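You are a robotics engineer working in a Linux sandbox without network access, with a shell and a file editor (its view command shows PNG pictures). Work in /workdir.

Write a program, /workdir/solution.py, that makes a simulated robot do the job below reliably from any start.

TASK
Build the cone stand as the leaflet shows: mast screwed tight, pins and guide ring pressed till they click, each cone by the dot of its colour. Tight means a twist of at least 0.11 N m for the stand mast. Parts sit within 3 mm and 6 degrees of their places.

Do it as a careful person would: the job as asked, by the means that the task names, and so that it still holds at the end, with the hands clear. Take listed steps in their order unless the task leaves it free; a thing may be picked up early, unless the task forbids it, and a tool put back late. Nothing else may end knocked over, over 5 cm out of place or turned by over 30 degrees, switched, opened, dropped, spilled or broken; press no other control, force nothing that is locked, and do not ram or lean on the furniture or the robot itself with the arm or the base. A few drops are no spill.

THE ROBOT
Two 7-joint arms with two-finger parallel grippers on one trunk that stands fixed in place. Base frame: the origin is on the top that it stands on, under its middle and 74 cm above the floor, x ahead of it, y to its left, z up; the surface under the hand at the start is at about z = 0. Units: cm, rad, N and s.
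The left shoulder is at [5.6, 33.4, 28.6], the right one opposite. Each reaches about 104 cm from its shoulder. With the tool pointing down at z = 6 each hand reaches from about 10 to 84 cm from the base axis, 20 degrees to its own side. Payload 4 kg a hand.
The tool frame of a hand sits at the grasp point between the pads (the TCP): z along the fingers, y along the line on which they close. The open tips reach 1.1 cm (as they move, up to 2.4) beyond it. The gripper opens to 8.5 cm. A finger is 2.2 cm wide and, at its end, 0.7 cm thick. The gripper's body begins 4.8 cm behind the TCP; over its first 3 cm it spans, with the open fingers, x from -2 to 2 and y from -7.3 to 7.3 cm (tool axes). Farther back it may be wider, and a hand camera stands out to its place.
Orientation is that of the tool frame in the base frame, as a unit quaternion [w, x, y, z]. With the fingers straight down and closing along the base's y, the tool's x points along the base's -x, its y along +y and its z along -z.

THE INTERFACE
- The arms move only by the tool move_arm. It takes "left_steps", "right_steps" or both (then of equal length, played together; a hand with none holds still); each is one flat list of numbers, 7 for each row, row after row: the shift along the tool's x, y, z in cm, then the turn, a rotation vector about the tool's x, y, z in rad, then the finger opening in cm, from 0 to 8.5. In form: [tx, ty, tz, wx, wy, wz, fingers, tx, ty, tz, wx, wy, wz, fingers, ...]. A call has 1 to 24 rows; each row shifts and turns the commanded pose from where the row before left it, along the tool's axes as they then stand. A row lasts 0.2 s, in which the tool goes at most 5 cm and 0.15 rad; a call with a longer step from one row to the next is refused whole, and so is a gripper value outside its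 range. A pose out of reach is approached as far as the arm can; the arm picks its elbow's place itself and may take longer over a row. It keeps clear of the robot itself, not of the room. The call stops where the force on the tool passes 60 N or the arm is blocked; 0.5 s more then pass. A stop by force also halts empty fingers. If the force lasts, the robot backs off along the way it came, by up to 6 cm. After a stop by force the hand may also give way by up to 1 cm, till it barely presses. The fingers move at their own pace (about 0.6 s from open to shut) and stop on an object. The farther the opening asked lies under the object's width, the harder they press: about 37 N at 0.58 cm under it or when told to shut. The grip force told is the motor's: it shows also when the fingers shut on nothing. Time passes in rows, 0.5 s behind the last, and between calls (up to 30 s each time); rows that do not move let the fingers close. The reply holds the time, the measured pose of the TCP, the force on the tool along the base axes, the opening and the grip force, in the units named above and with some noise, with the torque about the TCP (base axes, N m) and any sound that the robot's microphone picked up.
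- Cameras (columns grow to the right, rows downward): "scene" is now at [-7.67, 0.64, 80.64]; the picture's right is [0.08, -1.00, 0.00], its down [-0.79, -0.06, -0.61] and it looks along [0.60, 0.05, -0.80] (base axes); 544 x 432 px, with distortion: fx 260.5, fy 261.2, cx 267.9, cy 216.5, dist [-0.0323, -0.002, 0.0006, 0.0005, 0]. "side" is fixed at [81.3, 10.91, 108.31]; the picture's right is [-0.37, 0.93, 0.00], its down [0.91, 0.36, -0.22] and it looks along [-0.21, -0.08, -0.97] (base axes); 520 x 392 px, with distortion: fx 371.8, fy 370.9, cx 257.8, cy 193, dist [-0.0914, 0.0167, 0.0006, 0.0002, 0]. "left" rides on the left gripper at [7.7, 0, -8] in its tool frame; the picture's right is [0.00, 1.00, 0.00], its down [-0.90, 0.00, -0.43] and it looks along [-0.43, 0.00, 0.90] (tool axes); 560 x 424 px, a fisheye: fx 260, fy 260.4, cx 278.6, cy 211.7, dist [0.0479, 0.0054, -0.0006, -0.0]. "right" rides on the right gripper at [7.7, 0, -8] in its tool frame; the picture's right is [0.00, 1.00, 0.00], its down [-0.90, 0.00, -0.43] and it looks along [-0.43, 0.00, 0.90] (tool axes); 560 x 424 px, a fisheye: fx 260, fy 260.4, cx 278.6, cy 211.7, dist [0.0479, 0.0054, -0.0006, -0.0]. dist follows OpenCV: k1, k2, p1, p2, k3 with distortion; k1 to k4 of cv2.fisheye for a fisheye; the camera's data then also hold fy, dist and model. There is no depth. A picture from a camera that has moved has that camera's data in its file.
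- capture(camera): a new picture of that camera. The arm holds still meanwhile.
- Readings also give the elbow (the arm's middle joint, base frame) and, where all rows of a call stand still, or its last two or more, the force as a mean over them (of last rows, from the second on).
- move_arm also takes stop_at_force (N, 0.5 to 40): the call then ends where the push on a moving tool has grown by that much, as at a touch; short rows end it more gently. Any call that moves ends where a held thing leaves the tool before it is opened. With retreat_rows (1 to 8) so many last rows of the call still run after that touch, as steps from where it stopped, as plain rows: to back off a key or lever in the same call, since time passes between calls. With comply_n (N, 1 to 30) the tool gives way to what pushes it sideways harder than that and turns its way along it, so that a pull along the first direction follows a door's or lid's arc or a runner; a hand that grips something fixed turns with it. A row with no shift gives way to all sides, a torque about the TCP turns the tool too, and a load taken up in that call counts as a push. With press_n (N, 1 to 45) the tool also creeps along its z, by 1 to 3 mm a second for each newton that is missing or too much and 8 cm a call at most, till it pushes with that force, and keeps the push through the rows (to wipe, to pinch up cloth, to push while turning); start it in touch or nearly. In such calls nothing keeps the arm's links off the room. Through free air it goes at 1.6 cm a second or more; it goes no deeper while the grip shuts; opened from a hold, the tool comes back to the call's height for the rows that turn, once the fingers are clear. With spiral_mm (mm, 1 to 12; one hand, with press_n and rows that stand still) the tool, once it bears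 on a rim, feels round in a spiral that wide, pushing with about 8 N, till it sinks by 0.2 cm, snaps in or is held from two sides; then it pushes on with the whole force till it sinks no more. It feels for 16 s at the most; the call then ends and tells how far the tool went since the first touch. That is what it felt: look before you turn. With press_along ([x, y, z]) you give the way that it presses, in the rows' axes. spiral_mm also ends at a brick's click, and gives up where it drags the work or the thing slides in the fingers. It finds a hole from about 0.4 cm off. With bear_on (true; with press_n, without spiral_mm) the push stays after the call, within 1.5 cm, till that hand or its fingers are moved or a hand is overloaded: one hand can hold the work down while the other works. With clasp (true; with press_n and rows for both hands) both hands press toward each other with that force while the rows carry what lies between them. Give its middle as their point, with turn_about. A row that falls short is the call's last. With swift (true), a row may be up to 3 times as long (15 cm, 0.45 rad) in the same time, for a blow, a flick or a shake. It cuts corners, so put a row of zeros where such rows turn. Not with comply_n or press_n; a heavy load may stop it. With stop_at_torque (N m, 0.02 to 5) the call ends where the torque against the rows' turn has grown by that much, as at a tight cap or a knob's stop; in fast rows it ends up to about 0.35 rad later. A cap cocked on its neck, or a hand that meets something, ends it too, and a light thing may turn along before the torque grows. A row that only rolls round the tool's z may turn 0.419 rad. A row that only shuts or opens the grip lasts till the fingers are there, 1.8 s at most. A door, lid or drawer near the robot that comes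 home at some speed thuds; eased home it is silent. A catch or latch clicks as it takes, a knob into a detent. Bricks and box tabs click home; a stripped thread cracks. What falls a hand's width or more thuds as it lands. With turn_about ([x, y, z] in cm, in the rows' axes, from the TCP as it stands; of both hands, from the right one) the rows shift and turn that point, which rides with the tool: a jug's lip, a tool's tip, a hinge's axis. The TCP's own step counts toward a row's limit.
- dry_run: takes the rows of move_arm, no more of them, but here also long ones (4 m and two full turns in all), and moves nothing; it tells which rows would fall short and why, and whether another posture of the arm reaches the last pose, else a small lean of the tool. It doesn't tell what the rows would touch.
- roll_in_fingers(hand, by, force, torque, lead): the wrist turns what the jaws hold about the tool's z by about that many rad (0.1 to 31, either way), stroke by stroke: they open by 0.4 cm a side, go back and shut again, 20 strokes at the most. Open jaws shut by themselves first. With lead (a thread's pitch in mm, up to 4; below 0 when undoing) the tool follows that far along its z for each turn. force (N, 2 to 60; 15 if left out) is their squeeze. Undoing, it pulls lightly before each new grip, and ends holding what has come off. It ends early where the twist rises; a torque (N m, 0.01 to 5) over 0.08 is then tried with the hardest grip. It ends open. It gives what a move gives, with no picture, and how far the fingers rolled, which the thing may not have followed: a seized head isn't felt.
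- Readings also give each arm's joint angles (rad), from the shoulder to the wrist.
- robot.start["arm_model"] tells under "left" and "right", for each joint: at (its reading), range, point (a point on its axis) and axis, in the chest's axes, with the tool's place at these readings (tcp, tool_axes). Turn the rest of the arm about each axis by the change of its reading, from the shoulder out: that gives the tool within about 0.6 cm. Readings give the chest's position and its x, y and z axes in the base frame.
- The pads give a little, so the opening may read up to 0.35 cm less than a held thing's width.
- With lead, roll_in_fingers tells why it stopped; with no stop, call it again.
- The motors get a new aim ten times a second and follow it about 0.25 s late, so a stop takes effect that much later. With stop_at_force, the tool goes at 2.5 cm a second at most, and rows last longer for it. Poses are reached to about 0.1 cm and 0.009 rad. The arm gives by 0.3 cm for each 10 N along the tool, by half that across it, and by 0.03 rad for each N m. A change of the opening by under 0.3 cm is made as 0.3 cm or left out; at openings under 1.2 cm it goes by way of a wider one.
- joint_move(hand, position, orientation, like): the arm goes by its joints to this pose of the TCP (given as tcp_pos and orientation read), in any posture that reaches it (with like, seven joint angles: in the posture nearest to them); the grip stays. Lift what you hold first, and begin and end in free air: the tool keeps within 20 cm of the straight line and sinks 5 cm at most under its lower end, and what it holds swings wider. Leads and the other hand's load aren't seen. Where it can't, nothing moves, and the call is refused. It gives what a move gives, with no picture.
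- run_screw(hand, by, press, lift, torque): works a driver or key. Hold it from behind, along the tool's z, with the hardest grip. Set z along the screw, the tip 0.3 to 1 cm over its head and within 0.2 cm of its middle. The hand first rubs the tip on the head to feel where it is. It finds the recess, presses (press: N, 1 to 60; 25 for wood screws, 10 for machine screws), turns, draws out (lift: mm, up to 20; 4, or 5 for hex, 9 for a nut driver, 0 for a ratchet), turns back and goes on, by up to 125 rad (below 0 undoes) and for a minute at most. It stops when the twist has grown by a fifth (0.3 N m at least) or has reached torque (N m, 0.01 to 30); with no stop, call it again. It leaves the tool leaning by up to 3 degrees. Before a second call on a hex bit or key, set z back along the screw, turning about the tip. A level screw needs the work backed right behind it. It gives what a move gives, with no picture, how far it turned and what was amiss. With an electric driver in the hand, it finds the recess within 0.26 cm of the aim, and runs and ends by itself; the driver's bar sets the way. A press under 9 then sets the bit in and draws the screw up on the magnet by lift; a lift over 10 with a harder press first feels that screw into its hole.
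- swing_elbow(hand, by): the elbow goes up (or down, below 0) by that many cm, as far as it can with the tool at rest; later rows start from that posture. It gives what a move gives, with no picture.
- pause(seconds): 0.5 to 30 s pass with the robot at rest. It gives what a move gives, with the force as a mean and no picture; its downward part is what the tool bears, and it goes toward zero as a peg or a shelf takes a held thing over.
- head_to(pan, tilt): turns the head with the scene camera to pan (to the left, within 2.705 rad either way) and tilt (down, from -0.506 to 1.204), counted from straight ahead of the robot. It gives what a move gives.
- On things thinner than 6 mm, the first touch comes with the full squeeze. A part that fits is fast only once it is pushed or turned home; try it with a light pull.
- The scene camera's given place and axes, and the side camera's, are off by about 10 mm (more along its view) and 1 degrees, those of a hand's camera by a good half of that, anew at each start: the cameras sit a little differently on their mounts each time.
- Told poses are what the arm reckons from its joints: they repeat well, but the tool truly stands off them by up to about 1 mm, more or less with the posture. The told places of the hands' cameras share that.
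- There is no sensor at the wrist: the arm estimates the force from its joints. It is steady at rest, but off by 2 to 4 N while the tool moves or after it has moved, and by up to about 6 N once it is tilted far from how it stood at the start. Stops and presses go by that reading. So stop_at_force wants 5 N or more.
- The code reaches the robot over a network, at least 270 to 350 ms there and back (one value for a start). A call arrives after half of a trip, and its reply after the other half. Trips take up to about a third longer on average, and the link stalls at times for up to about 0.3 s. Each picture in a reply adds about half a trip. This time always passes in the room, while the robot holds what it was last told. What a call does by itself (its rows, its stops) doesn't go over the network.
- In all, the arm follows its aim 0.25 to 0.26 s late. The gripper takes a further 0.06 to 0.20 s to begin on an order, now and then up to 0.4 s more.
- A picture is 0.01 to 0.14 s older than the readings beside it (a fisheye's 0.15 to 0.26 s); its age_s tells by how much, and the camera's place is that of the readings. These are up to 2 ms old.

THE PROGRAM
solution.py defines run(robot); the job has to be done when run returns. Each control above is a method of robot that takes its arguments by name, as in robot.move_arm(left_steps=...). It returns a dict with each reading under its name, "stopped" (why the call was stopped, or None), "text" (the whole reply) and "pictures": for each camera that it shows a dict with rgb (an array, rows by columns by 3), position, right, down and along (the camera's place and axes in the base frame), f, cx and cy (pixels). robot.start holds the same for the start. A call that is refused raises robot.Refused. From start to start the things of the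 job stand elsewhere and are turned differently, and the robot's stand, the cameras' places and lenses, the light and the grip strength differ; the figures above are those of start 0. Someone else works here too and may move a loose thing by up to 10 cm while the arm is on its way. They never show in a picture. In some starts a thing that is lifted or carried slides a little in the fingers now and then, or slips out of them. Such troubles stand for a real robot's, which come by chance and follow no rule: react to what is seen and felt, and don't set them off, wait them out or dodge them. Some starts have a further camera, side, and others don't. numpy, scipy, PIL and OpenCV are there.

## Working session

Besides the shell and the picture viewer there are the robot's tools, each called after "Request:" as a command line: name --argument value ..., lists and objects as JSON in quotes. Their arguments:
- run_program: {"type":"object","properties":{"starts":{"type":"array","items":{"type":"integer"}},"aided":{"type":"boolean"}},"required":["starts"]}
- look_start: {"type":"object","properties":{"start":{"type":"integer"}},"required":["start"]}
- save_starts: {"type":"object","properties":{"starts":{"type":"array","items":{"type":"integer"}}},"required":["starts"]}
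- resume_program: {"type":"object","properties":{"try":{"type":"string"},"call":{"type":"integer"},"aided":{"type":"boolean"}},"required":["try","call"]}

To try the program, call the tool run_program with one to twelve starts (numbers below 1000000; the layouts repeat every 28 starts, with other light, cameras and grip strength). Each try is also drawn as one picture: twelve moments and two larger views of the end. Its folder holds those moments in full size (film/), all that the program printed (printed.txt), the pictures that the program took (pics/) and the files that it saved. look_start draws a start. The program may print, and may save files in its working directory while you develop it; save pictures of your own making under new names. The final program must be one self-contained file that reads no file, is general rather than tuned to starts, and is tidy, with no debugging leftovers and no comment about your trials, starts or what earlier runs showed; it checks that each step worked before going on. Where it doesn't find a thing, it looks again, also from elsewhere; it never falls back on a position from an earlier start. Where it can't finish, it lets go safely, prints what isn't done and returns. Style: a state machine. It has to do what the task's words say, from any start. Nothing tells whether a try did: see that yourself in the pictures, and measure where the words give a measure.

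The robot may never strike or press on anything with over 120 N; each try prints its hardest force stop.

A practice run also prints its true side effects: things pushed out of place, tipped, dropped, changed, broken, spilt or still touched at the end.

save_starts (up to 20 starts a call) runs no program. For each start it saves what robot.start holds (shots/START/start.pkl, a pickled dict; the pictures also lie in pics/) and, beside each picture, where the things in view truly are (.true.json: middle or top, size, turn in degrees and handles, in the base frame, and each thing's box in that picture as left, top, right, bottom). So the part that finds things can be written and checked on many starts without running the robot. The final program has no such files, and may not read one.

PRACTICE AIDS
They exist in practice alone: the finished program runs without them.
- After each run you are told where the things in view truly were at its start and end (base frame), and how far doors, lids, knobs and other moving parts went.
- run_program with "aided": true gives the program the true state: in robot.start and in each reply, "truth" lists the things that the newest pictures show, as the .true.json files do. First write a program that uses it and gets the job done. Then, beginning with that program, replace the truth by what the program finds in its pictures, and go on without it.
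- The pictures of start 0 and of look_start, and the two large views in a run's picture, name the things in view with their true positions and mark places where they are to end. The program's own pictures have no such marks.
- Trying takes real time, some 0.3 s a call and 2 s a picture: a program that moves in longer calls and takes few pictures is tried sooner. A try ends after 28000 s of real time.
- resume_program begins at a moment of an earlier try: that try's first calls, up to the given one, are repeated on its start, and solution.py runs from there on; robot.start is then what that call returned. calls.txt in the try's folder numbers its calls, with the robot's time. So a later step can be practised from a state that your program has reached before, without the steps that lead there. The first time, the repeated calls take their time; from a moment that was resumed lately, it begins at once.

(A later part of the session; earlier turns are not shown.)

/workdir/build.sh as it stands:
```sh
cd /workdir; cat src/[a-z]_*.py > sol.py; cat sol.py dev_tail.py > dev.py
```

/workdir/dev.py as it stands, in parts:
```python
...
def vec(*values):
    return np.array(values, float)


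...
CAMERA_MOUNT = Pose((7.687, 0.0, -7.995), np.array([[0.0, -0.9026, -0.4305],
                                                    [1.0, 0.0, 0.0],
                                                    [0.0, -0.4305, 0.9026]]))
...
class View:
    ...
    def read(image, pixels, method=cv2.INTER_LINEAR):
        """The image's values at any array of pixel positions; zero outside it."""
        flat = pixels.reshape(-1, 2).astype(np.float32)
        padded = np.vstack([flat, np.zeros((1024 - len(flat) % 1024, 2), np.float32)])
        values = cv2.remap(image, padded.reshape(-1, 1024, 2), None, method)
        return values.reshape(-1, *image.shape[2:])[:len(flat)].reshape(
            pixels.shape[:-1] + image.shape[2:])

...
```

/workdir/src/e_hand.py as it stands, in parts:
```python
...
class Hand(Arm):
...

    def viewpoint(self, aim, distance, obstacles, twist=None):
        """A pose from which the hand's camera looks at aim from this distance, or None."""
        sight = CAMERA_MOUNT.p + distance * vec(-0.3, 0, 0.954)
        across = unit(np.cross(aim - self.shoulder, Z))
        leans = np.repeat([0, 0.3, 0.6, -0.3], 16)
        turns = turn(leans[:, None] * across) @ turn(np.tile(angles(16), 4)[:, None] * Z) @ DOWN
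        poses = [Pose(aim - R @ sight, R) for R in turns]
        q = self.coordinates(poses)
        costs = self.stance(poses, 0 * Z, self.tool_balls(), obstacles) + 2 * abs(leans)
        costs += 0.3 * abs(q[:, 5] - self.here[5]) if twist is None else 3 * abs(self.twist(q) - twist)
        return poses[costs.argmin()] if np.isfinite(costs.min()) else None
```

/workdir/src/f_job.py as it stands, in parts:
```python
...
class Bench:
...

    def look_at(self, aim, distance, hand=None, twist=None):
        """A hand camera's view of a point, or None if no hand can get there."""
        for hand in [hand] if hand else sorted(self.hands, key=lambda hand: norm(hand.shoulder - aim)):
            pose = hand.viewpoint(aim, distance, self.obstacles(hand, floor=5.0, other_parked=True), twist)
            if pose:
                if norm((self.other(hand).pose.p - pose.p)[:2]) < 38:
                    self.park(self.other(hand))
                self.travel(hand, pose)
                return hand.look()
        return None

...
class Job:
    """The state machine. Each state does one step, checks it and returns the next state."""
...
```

View /workdir/runs/012_start4/film.png

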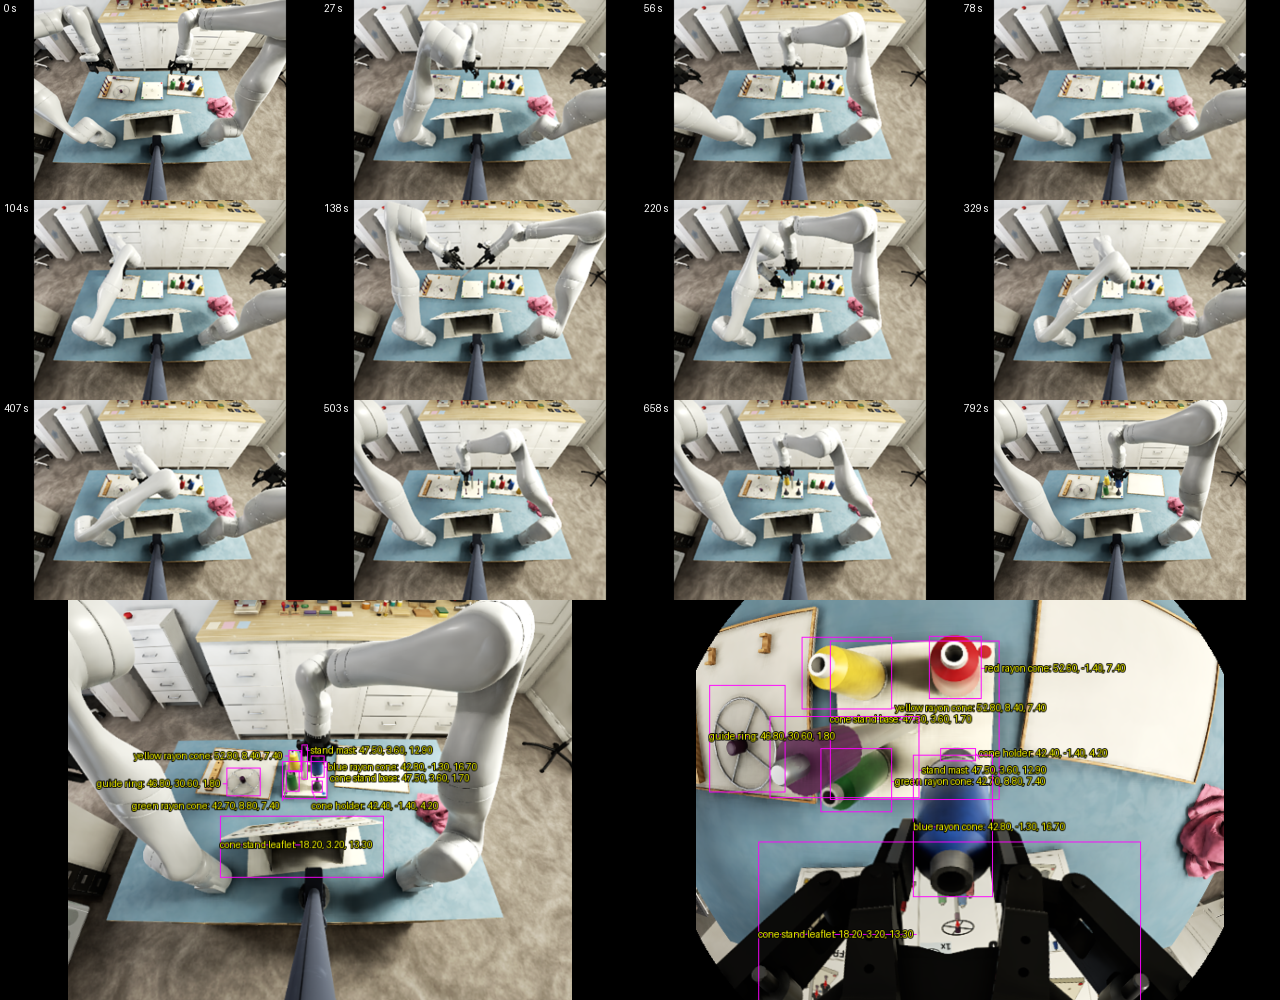

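```bash
cd /workdir; python3 - <<'E'
import re
s=open('src/e_hand.py').read()
s=s.replace('''    def viewpoint(self, aim, distance, obstacles, twist=None):
        """A pose from which the hand's camera looks at aim from this distance, or None."""
        sight = CAMERA_MOUNT.p + distance * vec(-0.3, 0, 0.954)''','''    def viewpoint(self, aim, distance, obstacles, twist=None, aside=0.0):
        """A pose from which the hand's camera has aim this far ahead and this far to its right, or None."""
        sight = CAMERA_MOUNT.p + distance * vec(-0.3, 0, 0.954) + aside * Y''')
open('src/e_hand.py','w').write(s)
s=open('src/f_job.py').read()
s=s.replace("def look_at(self, aim, distance, hand=None, twist=None):","def look_at(self, aim, distance, hand=None, twist=None, aside=0.0):")
s=s.replace("other_parked=True), twist)","other_parked=True), twist, aside)")
open('src/f_job.py','w').write(s)
E
sh build.sh; cp dev.py solution.py; cat >> solution.py <<'E'

def calibrate(self):
    bench = self.bench
    for hand in self.hands:
        for twist, distance, aside in ((0, 30, 0), (-1.9, 27, 12), (-0.9, 21, -9), (0, 29, 14), (0.9, 21, 9), (1.9, 27, -12)):
            try: view = bench.look_at(bench.base.p, distance, hand, twist, aside * hand.side)
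            except Setback as e: print(e); view = None
            print(hand.name, twist, distance, aside, view is not None)
    return self.survey
def survey(self):
    bench = self.bench
    aims = [vec(x, y, 0) for x in (24, 48, 72) for y in (-46, -23, 0, 23, 46)]
    for aim in sorted(filter(bench.beside_leaflet, aims), key=bearing):
        try: view = bench.look_at(aim, 34)
        except Setback as e: print(e); view = None
        print(aim, view and view.hand.name)
    return None
Job.calibrate = calibrate; Job.survey = survey
E
python3 -c "import ast;ast.parse(open('solution.py').read())"
```

```text
(no output)
```

Request:
run_program --starts '[28,2,31,5,36,37,40,44,45,46,49,51]' --aided true

```text
start 28: the program ran to its end; ended at 135 s after 92 calls; force stops 0; side effects: none; picture: runs/014_start28/film.png
truly, at the start (base frame, cm): cone stand base middle [60.1, 3.2, 1.7], turned 160.0 degrees; cone holder middle [60.1, -38.5, 2.6], turned 1.0 degrees; red rayon cone middle [49.3, -23.4, 5.5], turned 1.0 degrees; cone holder middle [63.2, -32.6, 2.6], turned -176.0 degrees; yellow rayon cone middle [49.6, -39.0, 5.5], turned 1.0 degrees; cone holder middle [55.1, -30.0, 2.6], turned 36.0 degrees; green rayon cone middle [49.2, -15.6, 5.5], turned 1.0 degrees; cone holder middle [58.5, -16.9, 2.6], turned 168.0 degrees; blue rayon cone middle [44.8, -30.7, 5.5], turned -144.0 degrees; spool pin middle [56.5, 42.5, 5.2], turned 0.0 degrees; spool pin middle [52.3, 42.5, 5.2], turned 0.0 degrees; spool pin middle [48.1, 42.5, 5.2], turned 0.0 degrees; spool pin middle [43.9, 42.5, 5.2], turned 0.0 degrees; stand mast middle [62.6, 31.1, 2.1], turned -180.0 degrees; guide ring middle [50.0, 27.5, 1.8], turned 0.0 degrees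; cone tray middle [53.9, -27.2, 0.5], turned 91.0 degrees
truly, at the end (base frame, cm): cone stand base middle [60.1, 3.2, 1.7], turned 160.0 degrees; cone holder middle [60.1, -38.5, 2.6], turned 1.0 degrees; red rayon cone middle [49.3, -23.4, 5.5], turned 1.0 degrees; cone holder middle [63.2, -32.6, 2.6], turned -176.0 degrees; yellow rayon cone middle [49.6, -39.0, 5.5], turned 1.0 degrees; cone holder middle [55.1, -30.0, 2.6], turned 36.0 degrees; green rayon cone middle [49.2, -15.6, 5.5], turned 1.0 degrees; cone holder middle [58.5, -16.9, 2.6], turned 168.0 degrees; blue rayon cone middle [44.8, -30.7, 5.5], turned -144.0 degrees; spool pin middle [56.5, 42.5, 5.2], turned 0.0 degrees; spool pin middle [52.3, 42.5, 5.2], turned 0.0 degrees; spool pin middle [48.1, 42.5, 5.2], turned 0.0 degrees; spool pin middle [43.9, 42.5, 5.2], turned 0.0 degrees; stand mast middle [62.6, 31.1, 2.1], turned -180.0 degrees; guide ring middle [50.0, 27.5, 1.8], turned 0.0 degrees; pink daisy t-shirt middle [30.4, -51.3, 3.2], its own corners (two of the hem, then the upper outer ends) [[30.0, -43.4, 0.1], [30.8, -50.6, 0.1], [20.6, -56.2, 0.1], [38.1, -45.8, 0.1]], the middle of its top edge [28.2, -59.7, 0.5], 21% lying open
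    21s [10] cpu  1.3 overlook base [59.75, 2.75, 0.0] 67.0 leaflet [17.5, -1.0, 0.0] 90
left 0 30 0 True
left -1.9 27 12 True
left -0.9 21 -9 True
left 0 29 14 True
left 0.9 21 9 True
left 1.9 27 -12 True
right 0 30 0 True
right -1.9 27 12 True
right -0.9 21 -9 True
right 0 29 14 True
right 0.9 21 9 True
right 1.9 27 -12 True
    81s [48] cpu  0.7 calibrate base [59.75, 2.75, 0.0] 67.0 leaflet [17.5, -1.0, 0.0] 90
[ 24. -46.   0.] right
[ 24. -23.   0.] right
[ 48. -46.   0.] right
[ 72. -46.   0.] right
[ 48. -23.   0.] right
[ 72. -23.   0.] right
[48.  0.  0.] left
[72.  0.  0.] left
[72. 23.  0.] left
[48. 23.  0.] left
[72. 46.  0.] left
[24. 23.  0.] left
[48. 46.  0.] left
[24. 46.  0.] left
   134s [92] cpu  0.7 survey 
wall 147 cpu 3

start 2: the program ran to its end; ended at 130 s after 89 calls; force stops 0; side effects: none; picture: runs/014_start2/film.png
truly, at the start (base frame, cm): cone stand base middle [51.1, -4.7, 1.7], turned 89.0 degrees; cone holder middle [60.8, -44.8, 2.6], turned -86.0 degrees; red rayon cone middle [45.7, -27.4, 5.5], turned -175.0 degrees; cone holder middle [59.6, -36.0, 2.6], turned 2.0 degrees; yellow rayon cone middle [48.7, -45.8, 5.5], turned -65.0 degrees; cone holder middle [62.1, -29.1, 2.6], turned -123.0 degrees; green rayon cone middle [48.6, -19.7, 5.5], turned -77.0 degrees; cone holder middle [57.0, -19.8, 2.6], turned 12.0 degrees; blue rayon cone middle [49.1, -36.5, 5.5], turned 2.0 degrees; spool pin middle [55.6, 36.4, 5.2], turned -8.0 degrees; spool pin middle [51.5, 37.0, 5.2], turned -8.0 degrees; spool pin middle [47.3, 37.6, 5.2], turned -8.0 degrees; spool pin middle [43.2, 38.2, 5.2], turned -8.0 degrees; stand mast middle [59.9, 24.2, 2.1], turned 172.0 degrees; guide ring middle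 [47.0, 22.5, 1.8], turned -8.0 degrees; cone tray middle [53.5, -32.4, 0.5], turned 92.0 degrees
truly, at the end (base frame, cm): cone stand base middle [51.1, -4.7, 1.7], turned 89.0 degrees; cone holder middle [60.8, -44.8, 2.6], turned -86.0 degrees; red rayon cone middle [45.7, -27.4, 5.5], turned -175.0 degrees; cone holder middle [59.6, -36.0, 2.6], turned 2.0 degrees; yellow rayon cone middle [48.7, -45.8, 5.5], turned -65.0 degrees; cone holder middle [62.1, -29.1, 2.6], turned -123.0 degrees; green rayon cone middle [48.6, -19.7, 5.5], turned -77.0 degrees; cone holder middle [57.0, -19.8, 2.6], turned 12.0 degrees; blue rayon cone middle [49.1, -36.5, 5.5], turned 2.0 degrees; spool pin middle [55.6, 36.4, 5.2], turned -8.0 degrees; spool pin middle [51.5, 37.0, 5.2], turned -8.0 degrees; spool pin middle [47.3, 37.6, 5.2], turned -8.0 degrees; spool pin middle [43.2, 38.2, 5.2], turned -8.0 degrees; stand mast middle [59.9, 24.2, 2.1], turned 172.0 degrees; guide ring middle [47.0, 22.5, 1.8], turned -8.0 degrees; pink daisy t-shirt middle [30.4, -56.3, 3.2], its own corners (two of the hem, then the upper outer ends) [[30.0, -48.4, 0.1], [30.8, -55.6, 0.1], [20.6, -61.2, 0.1], [38.1, -50.8, 0.1]], the middle of its top edge [28.2, -64.7, 0.5], 21% lying open
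    21s [10] cpu  1.0 overlook base [51.5, -3.0, 0.0] 0.0 leaflet [20.0, 6.5, 0.0] 99
left 0 30 0 True
left -1.9 27 12 True
left -0.9 21 -9 True
left 0 29 14 True
left 0.9 21 9 True
left 1.9 27 -12 True
right 0 30 0 True
right -1.9 27 12 True
right -0.9 21 -9 True
right 0 29 14 True
right 0.9 21 9 True
right 1.9 27 -12 True
    80s [48] cpu  0.7 calibrate base [51.5, -3.0, 0.0] 0.0 leaflet [20.0, 6.5, 0.0] 99
[ 24. -46.   0.] right
[ 24. -23.   0.] right
[ 48. -46.   0.] right
[ 72. -46.   0.] right
[ 48. -23.   0.] right
[ 72. -23.   0.] right
[48.  0.  0.] left
[72.  0.  0.] left
[72. 23.  0.] left
[48. 23.  0.] left
[72. 46.  0.] left
[48. 46.  0.] left
[24. 46.  0.] left
   130s [89] cpu  0.7 survey 
wall 165 cpu 3

start 31: the program ran to its end; ended at 136 s after 89 calls; force stops 0; side effects: none; picture: runs/014_start31/film.png
truly, at the start (base frame, cm): cone stand base middle [59.5, -5.6, 1.7], turned -89.0 degrees; cone holder middle [55.1, -45.7, 2.6], turned -60.0 degrees; red rayon cone middle [52.9, -30.5, 5.5], turned 177.0 degrees; cone holder middle [58.5, -39.2, 2.6], turned -8.0 degrees; yellow rayon cone middle [47.0, -45.5, 5.5], turned -8.0 degrees; cone holder middle [59.5, -31.6, 2.6], turned -8.0 degrees; green rayon cone middle [50.2, -22.3, 5.5], turned -8.0 degrees; cone holder middle [58.7, -23.2, 2.6], turned 178.0 degrees; blue rayon cone middle [50.3, -37.4, 5.5], turned 88.0 degrees; spool pin middle [56.6, 33.3, 5.2], turned -3.0 degrees; spool pin middle [52.4, 33.5, 5.2], turned -3.0 degrees; spool pin middle [48.2, 33.7, 5.2], turned -3.0 degrees; spool pin middle [44.0, 33.9, 5.2], turned -3.0 degrees; stand mast middle [62.1, 21.6, 2.1], turned 177.0 degrees; guide ring middle [49.3, 18.6, 1.8], turned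 -3.0 degrees; stand parts tray middle [53.1, 22.9, 1.0], turned 87.0 degrees
truly, at the end (base frame, cm): cone stand base middle [59.5, -5.6, 1.7], turned -89.0 degrees; cone holder middle [55.1, -45.7, 2.6], turned -60.0 degrees; red rayon cone middle [52.9, -30.5, 5.5], turned 177.0 degrees; cone holder middle [58.5, -39.2, 2.6], turned -8.0 degrees; yellow rayon cone middle [47.0, -45.5, 5.5], turned -8.0 degrees; cone holder middle [59.5, -31.6, 2.6], turned -8.0 degrees; green rayon cone middle [50.2, -22.3, 5.5], turned -8.0 degrees; cone holder middle [58.7, -23.2, 2.6], turned 178.0 degrees; blue rayon cone middle [50.3, -37.4, 5.5], turned 88.0 degrees; spool pin middle [56.6, 33.3, 5.2], turned -3.0 degrees; spool pin middle [52.4, 33.5, 5.2], turned -3.0 degrees; spool pin middle [48.2, 33.7, 5.2], turned -3.0 degrees; spool pin middle [44.0, 33.9, 5.2], turned -3.0 degrees; stand mast middle [62.1, 21.6, 2.1], turned 177.0 degrees; guide ring middle [49.3, 18.6, 1.8], turned -3.0 degrees; pink daisy t-shirt middle [30.4, -61.3, 3.2], its own corners (two of the hem, then the upper outer ends) [[30.0, -53.4, 0.1], [30.8, -60.6, 0.1], [20.6, -66.2, 0.1], [38.1, -55.8, 0.1]], the middle of its top edge [28.2, -69.7, 0.5], 21% lying open
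    22s [10] cpu  1.3 overlook base [58.25, -5.0, 0.0] 2.6 leaflet [20.5, -3.0, 0.0] 107
left 0 30 0 True
left -1.9 27 12 True
left -0.9 21 -9 True
left 0 29 14 True
left 0.9 21 9 True
left 1.9 27 -12 True
right 0 30 0 True
right -1.9 27 12 True
right -0.9 21 -9 True
right 0 29 14 True
right 0.9 21 9 True
right 1.9 27 -12 True
    82s [48] cpu  0.7 calibrate base [58.25, -5.0, 0.0] 2.6 leaflet [20.5, -3.0, 0.0] 107
[ 24. -46.   0.] right
[ 48. -46.   0.] right
[ 72. -46.   0.] right
[ 48. -23.   0.] right
[ 72. -23.   0.] right
[48.  0.  0.] left
[72.  0.  0.] left
[72. 23.  0.] left
[48. 23.  0.] left
[72. 46.  0.] left
[24. 23.  0.] left
[48. 46.  0.] left
[24. 46.  0.] left
   135s [89] cpu  0.8 survey 
wall 158 cpu 4

start 5: the program ran to its end; ended at 129 s after 89 calls; force stops 0; side effects: none; picture: runs/014_start5/film.png
truly, at the start (base frame, cm): cone stand base middle [49.9, -6.1, 1.7], turned 90.0 degrees; cone holder middle [59.3, -46.4, 2.6], turned -3.0 degrees; red rayon cone middle [45.1, -29.5, 5.5], turned 122.0 degrees; cone holder middle [62.5, -38.9, 2.6], turned 166.0 degrees; yellow rayon cone middle [52.4, -47.5, 5.5], turned 72.0 degrees; cone holder middle [60.1, -31.2, 2.6], turned -3.0 degrees; green rayon cone middle [50.1, -22.8, 5.5], turned -3.0 degrees; cone holder middle [58.2, -23.4, 2.6], turned -93.0 degrees; blue rayon cone middle [46.6, -38.5, 5.5], turned 154.0 degrees; spool pin middle [55.7, 32.3, 5.2], turned -10.0 degrees; spool pin middle [51.5, 33.0, 5.2], turned -10.0 degrees; spool pin middle [47.4, 33.7, 5.2], turned -10.0 degrees; spool pin middle [43.2, 34.5, 5.2], turned -10.0 degrees; stand mast middle [59.6, 20.0, 2.1], turned 170.0 degrees; guide ring middle [46.0, 20.3, 1.8], turned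 -3.0 degrees; cone tray middle [53.9, -34.7, 0.5], turned 87.0 degrees
truly, at the end (base frame, cm): cone stand base middle [49.9, -6.1, 1.7], turned 90.0 degrees; cone holder middle [59.3, -46.4, 2.6], turned -3.0 degrees; red rayon cone middle [45.1, -29.5, 5.5], turned 122.0 degrees; cone holder middle [62.5, -38.9, 2.6], turned 166.0 degrees; yellow rayon cone middle [52.4, -47.5, 5.5], turned 72.0 degrees; cone holder middle [60.1, -31.2, 2.6], turned -3.0 degrees; green rayon cone middle [50.1, -22.8, 5.5], turned -3.0 degrees; cone holder middle [58.2, -23.4, 2.6], turned -93.0 degrees; blue rayon cone middle [46.6, -38.5, 5.5], turned 154.0 degrees; spool pin middle [55.7, 32.3, 5.2], turned -10.0 degrees; spool pin middle [51.5, 33.0, 5.2], turned -10.0 degrees; spool pin middle [47.4, 33.7, 5.2], turned -10.0 degrees; spool pin middle [43.2, 34.5, 5.2], turned -10.0 degrees; stand mast middle [59.6, 20.0, 2.1], turned 170.0 degrees; guide ring middle [46.0, 20.3, 1.8], turned -3.0 degrees; pink daisy t-shirt middle [30.4, -61.3, 3.2], its own corners (two of the hem, then the upper outer ends) [[30.0, -53.4, 0.1], [30.8, -60.6, 0.1], [20.6, -66.2, 0.1], [38.1, -55.8, 0.1]], the middle of its top edge [28.2, -69.7, 0.5], 21% lying open
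    21s [10] cpu  1.3 overlook base [49.25, -4.25, 0.0] 0.0 leaflet [22.0, -2.0, 0.0] 89
left 0 30 0 True
left -1.9 27 12 True
left -0.9 21 -9 True
left 0 29 14 True
left 0.9 21 9 True
left 1.9 27 -12 True
right 0 30 0 True
right -1.9 27 12 True
right -0.9 21 -9 True
right 0 29 14 True
right 0.9 21 9 True
right 1.9 27 -12 True
    79s [48] cpu  0.7 calibrate base [49.25, -4.25, 0.0] 0.0 leaflet [22.0, -2.0, 0.0] 89
[ 24. -46.   0.] right
[ 48. -46.   0.] right
[ 72. -46.   0.] right
[ 48. -23.   0.] right
[ 72. -23.   0.] right
[48.  0.  0.] left
[72.  0.  0.] left
[72. 23.  0.] left
[48. 23.  0.] left
[72. 46.  0.] left
[24. 23.  0.] left
[48. 46.  0.] left
[24. 46.  0.] left
   128s [89] cpu  0.7 survey 
wall 142 cpu 3

start 36: the program ran to its end; ended at 138 s after 92 calls; force stops 0; side effects: none; picture: runs/014_start36/film.png
truly, at the start (base frame, cm): cone stand base middle [49.1, -2.2, 1.7], turned 33.0 degrees; cone holder middle [22.9, -37.4, 2.6], turned -16.0 degrees; red rayon cone middle [25.5, -16.0, 5.5], turned -45.0 degrees; cone holder middle [27.4, -28.9, 2.6], turned -45.0 degrees; yellow rayon cone middle [16.2, -30.5, 5.5], turned 67.0 degrees; cone holder middle [30.9, -22.7, 2.6], turned 8.0 degrees; green rayon cone middle [31.0, -10.5, 5.5], turned -45.0 degrees; cone holder middle [37.4, -16.3, 2.6], turned -18.0 degrees; blue rayon cone middle [18.9, -18.6, 5.5], turned -128.0 degrees; spool pin middle [78.9, 24.4, 5.2], turned -50.0 degrees; spool pin middle [76.2, 27.7, 5.2], turned -50.0 degrees; spool pin middle [73.5, 30.9, 5.2], turned -50.0 degrees; spool pin middle [70.8, 34.1, 5.2], turned -50.0 degrees; stand mast middle [74.1, 12.5, 2.1], turned 130.0 degrees; guide ring middle [64.7, 21.5, 1.8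], turned -121.0 degrees; cone stand leaflet middle [32.3, 30.7, 13.3], turned 36.0 degrees
truly, at the end (base frame, cm): cone stand base middle [49.1, -2.2, 1.7], turned 33.0 degrees; cone holder middle [22.9, -37.4, 2.6], turned -16.0 degrees; red rayon cone middle [25.5, -16.0, 5.5], turned -45.0 degrees; cone holder middle [27.4, -28.9, 2.6], turned -45.0 degrees; yellow rayon cone middle [16.2, -30.5, 5.5], turned 67.0 degrees; cone holder middle [30.9, -22.7, 2.6], turned 8.0 degrees; green rayon cone middle [31.0, -10.5, 5.5], turned -45.0 degrees; cone holder middle [37.4, -16.3, 2.6], turned -18.0 degrees; blue rayon cone middle [18.9, -18.6, 5.5], turned -128.0 degrees; spool pin middle [78.9, 24.4, 5.2], turned -50.0 degrees; spool pin middle [76.2, 27.7, 5.2], turned -50.0 degrees; spool pin middle [73.5, 30.9, 5.2], turned -50.0 degrees; spool pin middle [70.8, 34.1, 5.2], turned -50.0 degrees; stand mast middle [74.1, 12.5, 2.1], turned 130.0 degrees; guide ring middle [64.7, 21.5, 1.8], turned -121.0 degrees; cone stand leaflet middle [32.3, 30.7, 13.3], turned 36.0 degrees
    21s [10] cpu  0.9 overlook base [48.0, -1.75, 0.0] 33.5 leaflet [31.0, 32.0, 0.0] 35
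left 0 30 0 True
left -1.9 27 12 True
left -0.9 21 -9 True
left 0 29 14 True
left 0.9 21 9 True
left 1.9 27 -12 True
right 0 30 0 True
right -1.9 27 12 True
right -0.9 21 -9 True
right 0 29 14 True
right 0.9 21 9 True
right 1.9 27 -12 True
    82s [48] cpu  1.1 calibrate base [48.0, -1.75, 0.0] 33.5 leaflet [31.0, 32.0, 0.0] 35
[ 24. -46.   0.] right
[ 24. -23.   0.] right
[ 48. -46.   0.] right
[ 72. -46.   0.] right
[ 48. -23.   0.] right
[ 72. -23.   0.] right
[24.  0.  0.] left
[48.  0.  0.] left
[72.  0.  0.] left
[72. 23.  0.] left
[48. 23.  0.] left
[72. 46.  0.] left
[48. 46.  0.] left
[24. 46.  0.] left
   137s [92] cpu  1.3 survey 
wall 172 cpu 4

start 37: the program ran to its end; ended at 132 s after 89 calls; force stops 0; side effects: none; picture: runs/014_start37/film.png
truly, at the start (base frame, cm): cone stand base middle [49.6, 4.4, 1.7], turned 94.0 degrees; cone holder middle [55.3, -35.9, 2.6], turned -14.0 degrees; red rayon cone middle [47.3, -20.4, 5.5], turned 1.0 degrees; cone holder middle [59.9, -28.5, 2.6], turned 98.0 degrees; yellow rayon cone middle [44.4, -34.9, 5.5], turned 89.0 degrees; cone holder middle [57.8, -20.3, 2.6], turned 1.0 degrees; green rayon cone middle [50.6, -11.2, 5.5], turned -179.0 degrees; cone holder middle [57.7, -12.7, 2.6], turned 1.0 degrees; blue rayon cone middle [47.5, -28.2, 5.5], turned 1.0 degrees; spool pin middle [56.2, 43.3, 5.2], turned -5.0 degrees; spool pin middle [52.0, 43.7, 5.2], turned -5.0 degrees; spool pin middle [47.9, 44.0, 5.2], turned -5.0 degrees; spool pin middle [43.7, 44.4, 5.2], turned -5.0 degrees; stand mast middle [61.4, 31.5, 2.1], turned 175.0 degrees; guide ring middle [47.6, 28.4, 1.8], turned 130.0 degrees; stand parts tray middle [52.4, 33.1, 1.0], turned 85.0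 degrees
truly, at the end (base frame, cm): cone stand base middle [49.6, 4.4, 1.7], turned 94.0 degrees; cone holder middle [55.3, -35.9, 2.6], turned -14.0 degrees; red rayon cone middle [47.3, -20.4, 5.5], turned 1.0 degrees; cone holder middle [59.9, -28.5, 2.6], turned 98.0 degrees; yellow rayon cone middle [44.4, -34.9, 5.5], turned 89.0 degrees; cone holder middle [57.8, -20.3, 2.6], turned 1.0 degrees; green rayon cone middle [50.6, -11.2, 5.5], turned -179.0 degrees; cone holder middle [57.7, -12.7, 2.6], turned 1.0 degrees; blue rayon cone middle [47.5, -28.2, 5.5], turned 1.0 degrees; spool pin middle [56.2, 43.3, 5.2], turned -5.0 degrees; spool pin middle [52.0, 43.7, 5.2], turned -5.0 degrees; spool pin middle [47.9, 44.0, 5.2], turned -5.0 degrees; spool pin middle [43.7, 44.4, 5.2], turned -5.0 degrees; stand mast middle [61.4, 31.5, 2.1], turned 175.0 degrees; guide ring middle [47.6, 28.4, 1.8], turned 130.0 degrees; pink daisy t-shirt middle [30.4, -51.3, 3.2], its own corners (two of the hem, then the upper outer ends) [[30.0, -43.4, 0.1], [30.8, -50.6, 0.1], [20.6, -56.2, 0.1], [38.1, -45.8, 0.1]], the middle of its top edge [28.2, -59.7, 0.5], 21% lying open
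    21s [10] cpu  1.1 overlook base [49.75, 5.0, 0.0] 2.6 leaflet [22.0, -2.5, 0.0] 89
left 0 30 0 True
left -1.9 27 12 True
left -0.9 21 -9 True
left 0 29 14 True
left 0.9 21 9 True
left 1.9 27 -12 True
right 0 30 0 True
right -1.9 27 12 True
right -0.9 21 -9 True
right 0 29 14 True
right 0.9 21 9 True
right 1.9 27 -12 True
    81s [48] cpu  0.8 calibrate base [49.75, 5.0, 0.0] 2.6 leaflet [22.0, -2.5, 0.0] 89
[ 24. -46.   0.] right
[ 48. -46.   0.] right
[ 72. -46.   0.] right
[ 48. -23.   0.] right
[ 72. -23.   0.] right
[48.  0.  0.] left
[72.  0.  0.] left
[72. 23.  0.] left
[48. 23.  0.] left
[72. 46.  0.] left
[24. 23.  0.] left
[48. 46.  0.] left
[24. 46.  0.] left
   132s [89] cpu  0.8 survey 
wall 151 cpu 3

start 40: the program ran to its end; ended at 127 s after 89 calls; force stops 0; side effects: none; picture: runs/014_start40/film.png
truly, at the start (base frame, cm): cone stand base middle [52.8, -7.6, 1.7], turned -82.0 degrees; cone holder middle [58.9, -48.8, 2.6], turned 1.0 degrees; red rayon cone middle [43.7, -33.0, 5.5], turned 155.0 degrees; cone holder middle [62.2, -41.0, 2.6], turned 146.0 degrees; yellow rayon cone middle [48.4, -49.3, 5.5], turned 1.0 degrees; cone holder middle [53.9, -34.4, 2.6], turned 178.0 degrees; green rayon cone middle [48.0, -25.9, 5.5], turned 1.0 degrees; cone holder middle [58.6, -24.7, 2.6], turned 12.0 degrees; blue rayon cone middle [48.3, -41.5, 5.5], turned 1.0 degrees; spool pin middle [55.7, 32.7, 5.2], turned -2.0 degrees; spool pin middle [51.5, 32.9, 5.2], turned -2.0 degrees; spool pin middle [47.3, 33.0, 5.2], turned -2.0 degrees; spool pin middle [43.1, 33.1, 5.2], turned -2.0 degrees; stand mast middle [61.4, 21.2, 2.1], turned 178.0 degrees; guide ring middle [46.9, 15.5, 1.8], turned 131.0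 degrees; stand parts tray middle [52.4, 22.3, 1.0], turned 88.0 degrees
truly, at the end (base frame, cm): cone stand base middle [52.8, -7.6, 1.7], turned -82.0 degrees; cone holder middle [58.9, -48.8, 2.6], turned 1.0 degrees; red rayon cone middle [43.7, -33.0, 5.5], turned 155.0 degrees; cone holder middle [62.2, -41.0, 2.6], turned 146.0 degrees; yellow rayon cone middle [48.4, -49.3, 5.5], turned 1.0 degrees; cone holder middle [53.9, -34.4, 2.6], turned 178.0 degrees; green rayon cone middle [48.0, -25.9, 5.5], turned 1.0 degrees; cone holder middle [58.6, -24.7, 2.6], turned 12.0 degrees; blue rayon cone middle [48.3, -41.5, 5.5], turned 1.0 degrees; spool pin middle [55.7, 32.7, 5.2], turned -2.0 degrees; spool pin middle [51.5, 32.9, 5.2], turned -2.0 degrees; spool pin middle [47.3, 33.0, 5.2], turned -2.0 degrees; spool pin middle [43.1, 33.1, 5.2], turned -2.0 degrees; stand mast middle [61.4, 21.2, 2.1], turned 178.0 degrees; guide ring middle [46.9, 15.5, 1.8], turned 131.0 degrees; pink daisy t-shirt middle [30.4, -61.3, 3.2], its own corners (two of the hem, then the upper outer ends) [[30.0, -53.4, 0.1], [30.8, -60.6, 0.1], [20.6, -66.2, 0.1], [38.1, -55.8, 0.1]], the middle of its top edge [28.2, -69.7, 0.5], 21% lying open
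    20s [10] cpu  1.2 overlook base [50.5, -9.75, 0.0] 7.7 leaflet [19.0, -6.5, 0.0] 79
left 0 30 0 True
left -1.9 27 12 True
left -0.9 21 -9 True
left 0 29 14 True
left 0.9 21 9 True
left 1.9 27 -12 True
right 0 30 0 True
right -1.9 27 12 True
right -0.9 21 -9 True
right 0 29 14 True
right 0.9 21 9 True
right 1.9 27 -12 True
    78s [48] cpu  0.8 calibrate base [50.5, -9.75, 0.0] 7.7 leaflet [19.0, -6.5, 0.0] 79
[ 24. -46.   0.] right
[ 48. -46.   0.] right
[ 72. -46.   0.] right
[ 48. -23.   0.] right
[ 72. -23.   0.] right
[48.  0.  0.] left
[72.  0.  0.] left
[72. 23.  0.] left
[48. 23.  0.] left
[72. 46.  0.] left
[24. 23.  0.] left
[48. 46.  0.] left
[24. 46.  0.] left
   126s [89] cpu  0.8 survey 
wall 152 cpu 3

start 44: the program ran to its end; ended at 124 s after 88 calls; force stops 0; side effects: none; picture: runs/014_start44/film.png
truly, at the start (base frame, cm): cone stand base middle [60.1, 3.2, 1.7], turned -162.0 degrees; cone holder middle [59.5, -37.4, 2.6], turned 0.0 degrees; red rayon cone middle [49.0, -22.1, 5.5], turned 0.0 degrees; cone holder middle [57.6, -30.6, 2.6], turned -158.0 degrees; yellow rayon cone middle [45.8, -37.6, 5.5], turned 59.0 degrees; cone holder middle [55.8, -22.6, 2.6], turned 179.0 degrees; green rayon cone middle [50.3, -12.9, 5.5], turned 88.0 degrees; cone holder middle [59.5, -14.6, 2.6], turned 0.0 degrees; blue rayon cone middle [45.9, -29.0, 5.5], turned -97.0 degrees; spool pin middle [55.2, 43.1, 5.2], turned -3.0 degrees; spool pin middle [51.0, 43.3, 5.2], turned -3.0 degrees; spool pin middle [46.8, 43.6, 5.2], turned -3.0 degrees; spool pin middle [42.6, 43.8, 5.2], turned -3.0 degrees; stand mast middle [60.6, 31.3, 2.1], turned 177.0 degrees; guide ring middle [47.9, 28.5, 1.8], turned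 -3.0 degrees; stand parts tray middle [51.6, 32.8, 1.0], turned 87.0 degrees
truly, at the end (base frame, cm): cone stand base middle [60.1, 3.2, 1.7], turned -162.0 degrees; cone holder middle [59.5, -37.4, 2.6], turned 0.0 degrees; red rayon cone middle [49.0, -22.1, 5.5], turned 0.0 degrees; cone holder middle [57.6, -30.6, 2.6], turned -158.0 degrees; yellow rayon cone middle [45.8, -37.6, 5.5], turned 59.0 degrees; cone holder middle [55.8, -22.6, 2.6], turned 179.0 degrees; green rayon cone middle [50.3, -12.9, 5.5], turned 88.0 degrees; cone holder middle [59.5, -14.6, 2.6], turned 0.0 degrees; blue rayon cone middle [45.9, -29.0, 5.5], turned -97.0 degrees; spool pin middle [55.2, 43.1, 5.2], turned -3.0 degrees; spool pin middle [51.0, 43.3, 5.2], turned -3.0 degrees; spool pin middle [46.8, 43.6, 5.2], turned -3.0 degrees; spool pin middle [42.6, 43.8, 5.2], turned -3.0 degrees; stand mast middle [60.6, 31.3, 2.1], turned 177.0 degrees; guide ring middle [47.9, 28.5, 1.8], turned -3.0 degrees; pink daisy t-shirt middle [30.4, -51.3, 3.2], its own corners (two of the hem, then the upper outer ends) [[30.0, -43.4, 0.1], [30.8, -50.6, 0.1], [20.6, -56.2, 0.1], [38.1, -45.8, 0.1]], the middle of its top edge [28.2, -59.7, 0.5], 21% lying open
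    17s [9] cpu  1.0 overlook base [60.0, 4.5, 0.0] 18.0 leaflet [19.0, 5.0, 0.0] 96
left 0 30 0 True
left -1.9 27 12 True
left -0.9 21 -9 True
left 0 29 14 True
left 0.9 21 9 True
left 1.9 27 -12 True
right 0 30 0 True
right -1.9 27 12 True
right -0.9 21 -9 True
right 0 29 14 True
right 0.9 21 9 True
right 1.9 27 -12 True
    76s [47] cpu  0.7 calibrate base [60.0, 4.5, 0.0] 18.0 leaflet [19.0, 5.0, 0.0] 96
[ 24. -46.   0.] right
[ 24. -23.   0.] right
[ 48. -46.   0.] right
[ 72. -46.   0.] right
[ 48. -23.   0.] right
[ 72. -23.   0.] right
[48.  0.  0.] left
[72.  0.  0.] left
[72. 23.  0.] left
[48. 23.  0.] left
[72. 46.  0.] left
[48. 46.  0.] left
[24. 46.  0.] left
   123s [88] cpu  0.8 survey 
wall 141 cpu 3

start 45: the program ran to its end; ended at 134 s after 91 calls; force stops 0; side effects: none; picture: runs/014_start45/film.png
truly, at the start (base frame, cm): cone stand base middle [49.7, -1.9, 1.7], turned 44.0 degrees; cone holder middle [22.8, -33.8, 2.6], turned 65.0 degrees; red rayon cone middle [25.8, -14.2, 5.5], turned -46.0 degrees; cone holder middle [27.6, -27.1, 2.6], turned -46.0 degrees; yellow rayon cone middle [11.9, -22.6, 5.5], turned 27.0 degrees; cone holder middle [33.0, -21.8, 2.6], turned -46.0 degrees; green rayon cone middle [30.6, -9.2, 5.5], turned 14.0 degrees; cone holder middle [38.5, -16.5, 2.6], turned -46.0 degrees; blue rayon cone middle [21.3, -19.8, 5.5], turned -151.0 degrees; spool pin middle [76.8, 25.7, 5.2], turned -42.0 degrees; spool pin middle [73.7, 28.5, 5.2], turned -42.0 degrees; spool pin middle [70.6, 31.4, 5.2], turned -42.0 degrees; spool pin middle [67.5, 34.2, 5.2], turned -42.0 degrees; stand mast middle [73.7, 13.2, 2.1], turned 138.0 degrees; guide ring middle [60.0, 19.2, 1.8], turned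 -174.0 degrees; cone tray middle [26.1, -20.1, 0.5], turned 44.0 degrees
truly, at the end (base frame, cm): cone stand base middle [49.7, -1.9, 1.7], turned 44.0 degrees; cone holder middle [22.8, -33.8, 2.6], turned 65.0 degrees; red rayon cone middle [25.8, -14.2, 5.5], turned -46.0 degrees; cone holder middle [27.6, -27.1, 2.6], turned -46.0 degrees; yellow rayon cone middle [11.9, -22.6, 5.5], turned 27.0 degrees; cone holder middle [33.0, -21.8, 2.6], turned -46.0 degrees; green rayon cone middle [30.6, -9.2, 5.5], turned 14.0 degrees; cone holder middle [38.5, -16.5, 2.6], turned -46.0 degrees; blue rayon cone middle [21.3, -19.8, 5.5], turned -151.0 degrees; spool pin middle [76.8, 25.7, 5.2], turned -42.0 degrees; spool pin middle [73.7, 28.5, 5.2], turned -42.0 degrees; spool pin middle [70.6, 31.4, 5.2], turned -42.0 degrees; spool pin middle [67.5, 34.2, 5.2], turned -42.0 degrees; stand mast middle [73.7, 13.2, 2.1], turned 138.0 degrees; guide ring middle [60.0, 19.2, 1.8], turned -174.0 degrees; cone stand leaflet middle [21.8, 19.8, 13.3], turned 50.0 degrees
    18s [9] cpu  1.1 overlook base [50.5, -1.0, 0.0] 46.4 leaflet [21.0, 20.0, 0.0] 51
left 0 30 0 True
left -1.9 27 12 True
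left -0.9 21 -9 True
left 0 29 14 True
left 0.9 21 9 True
left 1.9 27 -12 True
right 0 30 0 True
right -1.9 27 12 True
right -0.9 21 -9 True
right 0 29 14 True
right 0.9 21 9 True
right 1.9 27 -12 True
    79s [47] cpu  1.0 calibrate base [50.5, -1.0, 0.0] 46.4 leaflet [21.0, 20.0, 0.0] 51
[ 24. -46.   0.] right
[ 24. -23.   0.] right
[ 48. -46.   0.] right
[ 72. -46.   0.] right
[ 48. -23.   0.] right
[ 72. -23.   0.] right
[24.  0.  0.] left
[48.  0.  0.] left
[72.  0.  0.] left
[72. 23.  0.] left
[48. 23.  0.] left
[72. 46.  0.] left
[48. 46.  0.] left
[24. 46.  0.] left
   133s [91] cpu  1.0 survey 
wall 156 cpu 4

start 46: the program ran to its end; ended at 129 s after 91 calls; force stops 0; side effects: none; picture: runs/014_start46/film.png
truly, at the start (base frame, cm): cone stand base middle [52.2, 2.8, 1.7], turned 84.0 degrees; cone holder middle [59.1, -36.3, 2.6], turned -1.0 degrees; red rayon cone middle [44.7, -21.8, 5.5], turned 59.0 degrees; cone holder middle [51.8, -21.4, 2.6], turned -175.0 degrees; yellow rayon cone middle [46.0, -36.7, 5.5], turned -138.0 degrees; cone holder middle [61.7, -22.2, 2.6], turned -175.0 degrees; green rayon cone middle [52.3, -12.5, 5.5], turned -144.0 degrees; cone holder middle [59.4, -13.5, 2.6], turned -1.0 degrees; blue rayon cone middle [59.6, -29.1, 5.5], turned -85.0 degrees; spool pin middle [57.8, 42.2, 5.2], turned 1.0 degrees; spool pin middle [53.6, 42.2, 5.2], turned 1.0 degrees; spool pin middle [49.4, 42.1, 5.2], turned 1.0 degrees; spool pin middle [45.2, 42.1, 5.2], turned 1.0 degrees; stand mast middle [63.9, 30.9, 2.1], turned 1.0 degrees; guide ring middle [49.6, 24.3, 1.8], turned 98.0 degrees; stand parts tray middle [54.9, 31.7, 1.0], turned 91.0 degrees
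truly, at the end (base frame, cm): cone stand base middle [52.2, 2.8, 1.7], turned 84.0 degrees; cone holder middle [59.1, -36.3, 2.6], turned -1.0 degrees; red rayon cone middle [44.7, -21.8, 5.5], turned 59.0 degrees; cone holder middle [51.8, -21.4, 2.6], turned -175.0 degrees; yellow rayon cone middle [46.0, -36.7, 5.5], turned -138.0 degrees; cone holder middle [61.7, -22.2, 2.6], turned -175.0 degrees; green rayon cone middle [52.3, -12.5, 5.5], turned -144.0 degrees; cone holder middle [59.4, -13.5, 2.6], turned -1.0 degrees; blue rayon cone middle [59.6, -29.1, 5.5], turned -85.0 degrees; spool pin middle [57.8, 42.2, 5.2], turned 1.0 degrees; spool pin middle [53.6, 42.2, 5.2], turned 1.0 degrees; spool pin middle [49.4, 42.1, 5.2], turned 1.0 degrees; spool pin middle [45.2, 42.1, 5.2], turned 1.0 degrees; stand mast middle [63.9, 30.9, 2.1], turned 1.0 degrees; guide ring middle [49.6, 24.3, 1.8], turned 98.0 degrees; pink daisy t-shirt middle [30.4, -51.3, 3.2], its own corners (two of the hem, then the upper outer ends) [[30.0, -43.4, 0.1], [30.8, -50.6, 0.1], [20.6, -56.2, 0.1], [38.1, -45.8, 0.1]], the middle of its top edge [28.2, -59.7, 0.5], 21% lying open
    18s [9] cpu  1.1 overlook base [52.25, 1.25, 0.0] 85.1 leaflet [17.5, -1.0, 0.0] 89
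left 0 30 0 True
left -1.9 27 12 True
left -0.9 21 -9 True
left 0 29 14 True
left 0.9 21 9 True
left 1.9 27 -12 True
right 0 30 0 True
right -1.9 27 12 True
right -0.9 21 -9 True
right 0 29 14 True
right 0.9 21 9 True
right 1.9 27 -12 True
    76s [47] cpu  0.8 calibrate base [52.25, 1.25, 0.0] 85.1 leaflet [17.5, -1.0, 0.0] 89
[ 24. -46.   0.] right
[ 24. -23.   0.] right
[ 48. -46.   0.] right
[ 72. -46.   0.] right
[ 48. -23.   0.] right
[ 72. -23.   0.] right
[48.  0.  0.] left
[72.  0.  0.] left
[72. 23.  0.] left
[48. 23.  0.] left
[72. 46.  0.] left
[24. 23.  0.] left
[48. 46.  0.] left
[24. 46.  0.] left
   128s [91] cpu  0.8 survey 
wall 163 cpu 3

start 49: the program ran to its end; ended at 126 s after 89 calls; force stops 0; side effects: none; picture: runs/014_start49/film.png
truly, at the start (base frame, cm): cone stand base middle [52.1, -7.7, 1.7], turned 88.0 degrees; cone holder middle [58.3, -48.3, 2.6], turned 142.0 degrees; red rayon cone middle [47.0, -33.8, 5.5], turned -160.0 degrees; cone holder middle [60.5, -39.5, 2.6], turned 6.0 degrees; yellow rayon cone middle [51.0, -48.5, 5.5], turned 6.0 degrees; cone holder middle [56.9, -32.7, 2.6], turned -125.0 degrees; green rayon cone middle [50.6, -24.9, 5.5], turned 82.0 degrees; cone holder middle [58.5, -22.5, 2.6], turned -173.0 degrees; blue rayon cone middle [52.4, -41.0, 5.5], turned 4.0 degrees; spool pin middle [55.9, 31.9, 5.2], turned 1.0 degrees; spool pin middle [51.7, 31.8, 5.2], turned 1.0 degrees; spool pin middle [47.5, 31.7, 5.2], turned 1.0 degrees; spool pin middle [43.3, 31.6, 5.2], turned 1.0 degrees; stand mast middle [62.1, 20.6, 2.1], turned 1.0 degrees; guide ring middle [51.0, 12.9, 1.8], turned -7.0 degrees; cone tray middle [54.1, -36.4, 0.5], turned 96.0 degrees
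truly, at the end (base frame, cm): cone stand base middle [52.1, -7.7, 1.7], turned 88.0 degrees; cone holder middle [58.3, -48.3, 2.6], turned 142.0 degrees; red rayon cone middle [47.0, -33.8, 5.5], turned -160.0 degrees; cone holder middle [60.5, -39.5, 2.6], turned 6.0 degrees; yellow rayon cone middle [51.0, -48.5, 5.5], turned 6.0 degrees; cone holder middle [56.9, -32.7, 2.6], turned -125.0 degrees; green rayon cone middle [50.6, -24.9, 5.5], turned 82.0 degrees; cone holder middle [58.5, -22.5, 2.6], turned -173.0 degrees; blue rayon cone middle [52.4, -41.0, 5.5], turned 4.0 degrees; spool pin middle [55.9, 31.9, 5.2], turned 1.0 degrees; spool pin middle [51.7, 31.8, 5.2], turned 1.0 degrees; spool pin middle [47.5, 31.7, 5.2], turned 1.0 degrees; spool pin middle [43.3, 31.6, 5.2], turned 1.0 degrees; stand mast middle [62.1, 20.6, 2.1], turned 1.0 degrees; guide ring middle [51.0, 12.9, 1.8], turned -7.0 degrees; pink daisy t-shirt middle [30.4, -61.3, 3.2], its own corners (two of the hem, then the upper outer ends) [[30.0, -53.4, 0.1], [30.8, -60.6, 0.1], [20.6, -66.2, 0.1], [38.1, -55.8, 0.1]], the middle of its top edge [28.2, -69.7, 0.5], 21% lying open
    21s [10] cpu  0.9 overlook base [53.0, -6.5, 0.0] 87.7 leaflet [22.5, 4.5, 0.0] 81
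left 0 30 0 True
left -1.9 27 12 True
left -0.9 21 -9 True
left 0 29 14 True
left 0.9 21 9 True
left 1.9 27 -12 True
right 0 30 0 True
right -1.9 27 12 True
right -0.9 21 -9 True
right 0 29 14 True
right 0.9 21 9 True
right 1.9 27 -12 True
    78s [48] cpu  0.7 calibrate base [53.0, -6.5, 0.0] 87.7 leaflet [22.5, 4.5, 0.0] 81
[ 24. -46.   0.] right
[ 24. -23.   0.] right
[ 48. -46.   0.] right
[ 72. -46.   0.] right
[ 48. -23.   0.] right
[ 72. -23.   0.] right
[48.  0.  0.] left
[72.  0.  0.] left
[72. 23.  0.] left
[48. 23.  0.] left
[72. 46.  0.] left
[48. 46.  0.] left
[24. 46.  0.] left
   125s [89] cpu  0.8 survey 
wall 156 cpu 3

start 51: the program ran to its end; ended at 138 s after 92 calls; force stops 0; side effects: none; picture: runs/014_start51/film.png
truly, at the start (base frame, cm): cone stand base middle [47.3, -6.2, 1.7], turned 134.0 degrees; cone holder middle [83.8, -23.8, 2.6], turned 58.0 degrees; red rayon cone middle [63.8, -23.4, 5.5], turned 46.0 degrees; cone holder middle [73.4, -23.2, 2.6], turned 34.0 degrees; yellow rayon cone middle [76.5, -31.4, 5.5], turned 62.0 degrees; cone holder middle [69.7, -16.7, 2.6], turned 160.0 degrees; green rayon cone middle [58.4, -19.0, 5.5], turned 61.0 degrees; cone holder middle [66.1, -9.9, 2.6], turned 74.0 degrees; blue rayon cone middle [69.4, -28.8, 5.5], turned 46.0 degrees; spool pin middle [25.1, 27.9, 5.2], turned 50.0 degrees; spool pin middle [22.4, 24.6, 5.2], turned 50.0 degrees; spool pin middle [19.7, 21.4, 5.2], turned 50.0 degrees; spool pin middle [17.0, 18.2, 5.2], turned 50.0 degrees; stand mast middle [37.7, 25.2, 2.1], turned -130.0 degrees; guide ring middle [32.4, 13.2, 1.8], turned 50.0 degrees; cone tray middle [69.7, -22.9, 0.5], turned 136.0 degrees
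truly, at the end (base frame, cm): cone stand base middle [47.3, -6.2, 1.7], turned 134.0 degrees; cone holder middle [83.8, -23.8, 2.6], turned 58.0 degrees; red rayon cone middle [63.8, -23.4, 5.5], turned 46.0 degrees; cone holder middle [73.4, -23.2, 2.6], turned 34.0 degrees; yellow rayon cone middle [76.5, -31.4, 5.5], turned 62.0 degrees; cone holder middle [69.7, -16.7, 2.6], turned 160.0 degrees; green rayon cone middle [58.4, -19.0, 5.5], turned 61.0 degrees; cone holder middle [66.1, -9.9, 2.6], turned 74.0 degrees; blue rayon cone middle [69.4, -28.8, 5.5], turned 46.0 degrees; spool pin middle [25.1, 27.9, 5.2], turned 50.0 degrees; spool pin middle [22.4, 24.6, 5.2], turned 50.0 degrees; spool pin middle [19.7, 21.4, 5.2], turned 50.0 degrees; spool pin middle [17.0, 18.2, 5.2], turned 50.0 degrees; stand mast middle [37.7, 25.2, 2.1], turned -130.0 degrees; guide ring middle [32.4, 13.2, 1.8], turned 50.0 degrees; stand parts tray middle [31.2, 18.8, 1.0], turned 140.0 degrees
    21s [10] cpu  1.2 overlook base [46.25, -4.0, 0.0] 43.8 leaflet [19.5, -16.5, 0.0] 144
left 0 30 0 True
left -1.9 27 12 True
left -0.9 21 -9 True
left 0 29 14 True
left 0.9 21 9 True
left 1.9 27 -12 True
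right 0 30 0 True
right -1.9 27 12 True
right -0.9 21 -9 True
right 0 29 14 True
right 0.9 21 9 True
right 1.9 27 -12 True
    82s [48] cpu  1.0 calibrate base [46.25, -4.0, 0.0] 43.8 leaflet [19.5, -16.5, 0.0] 144
[ 24. -46.   0.] right
[ 48. -46.   0.] right
[ 72. -46.   0.] right
[ 48. -23.   0.] right
[ 72. -23.   0.] right
[24.  0.  0.] left
[48.  0.  0.] left
[72.  0.  0.] left
[72. 23.  0.] left
[48. 23.  0.] left
[72. 46.  0.] left
[24. 23.  0.] left
[48. 46.  0.] left
[24. 46.  0.] left
   137s [92] cpu  1.4 survey 
wall 156 cpu 4
```

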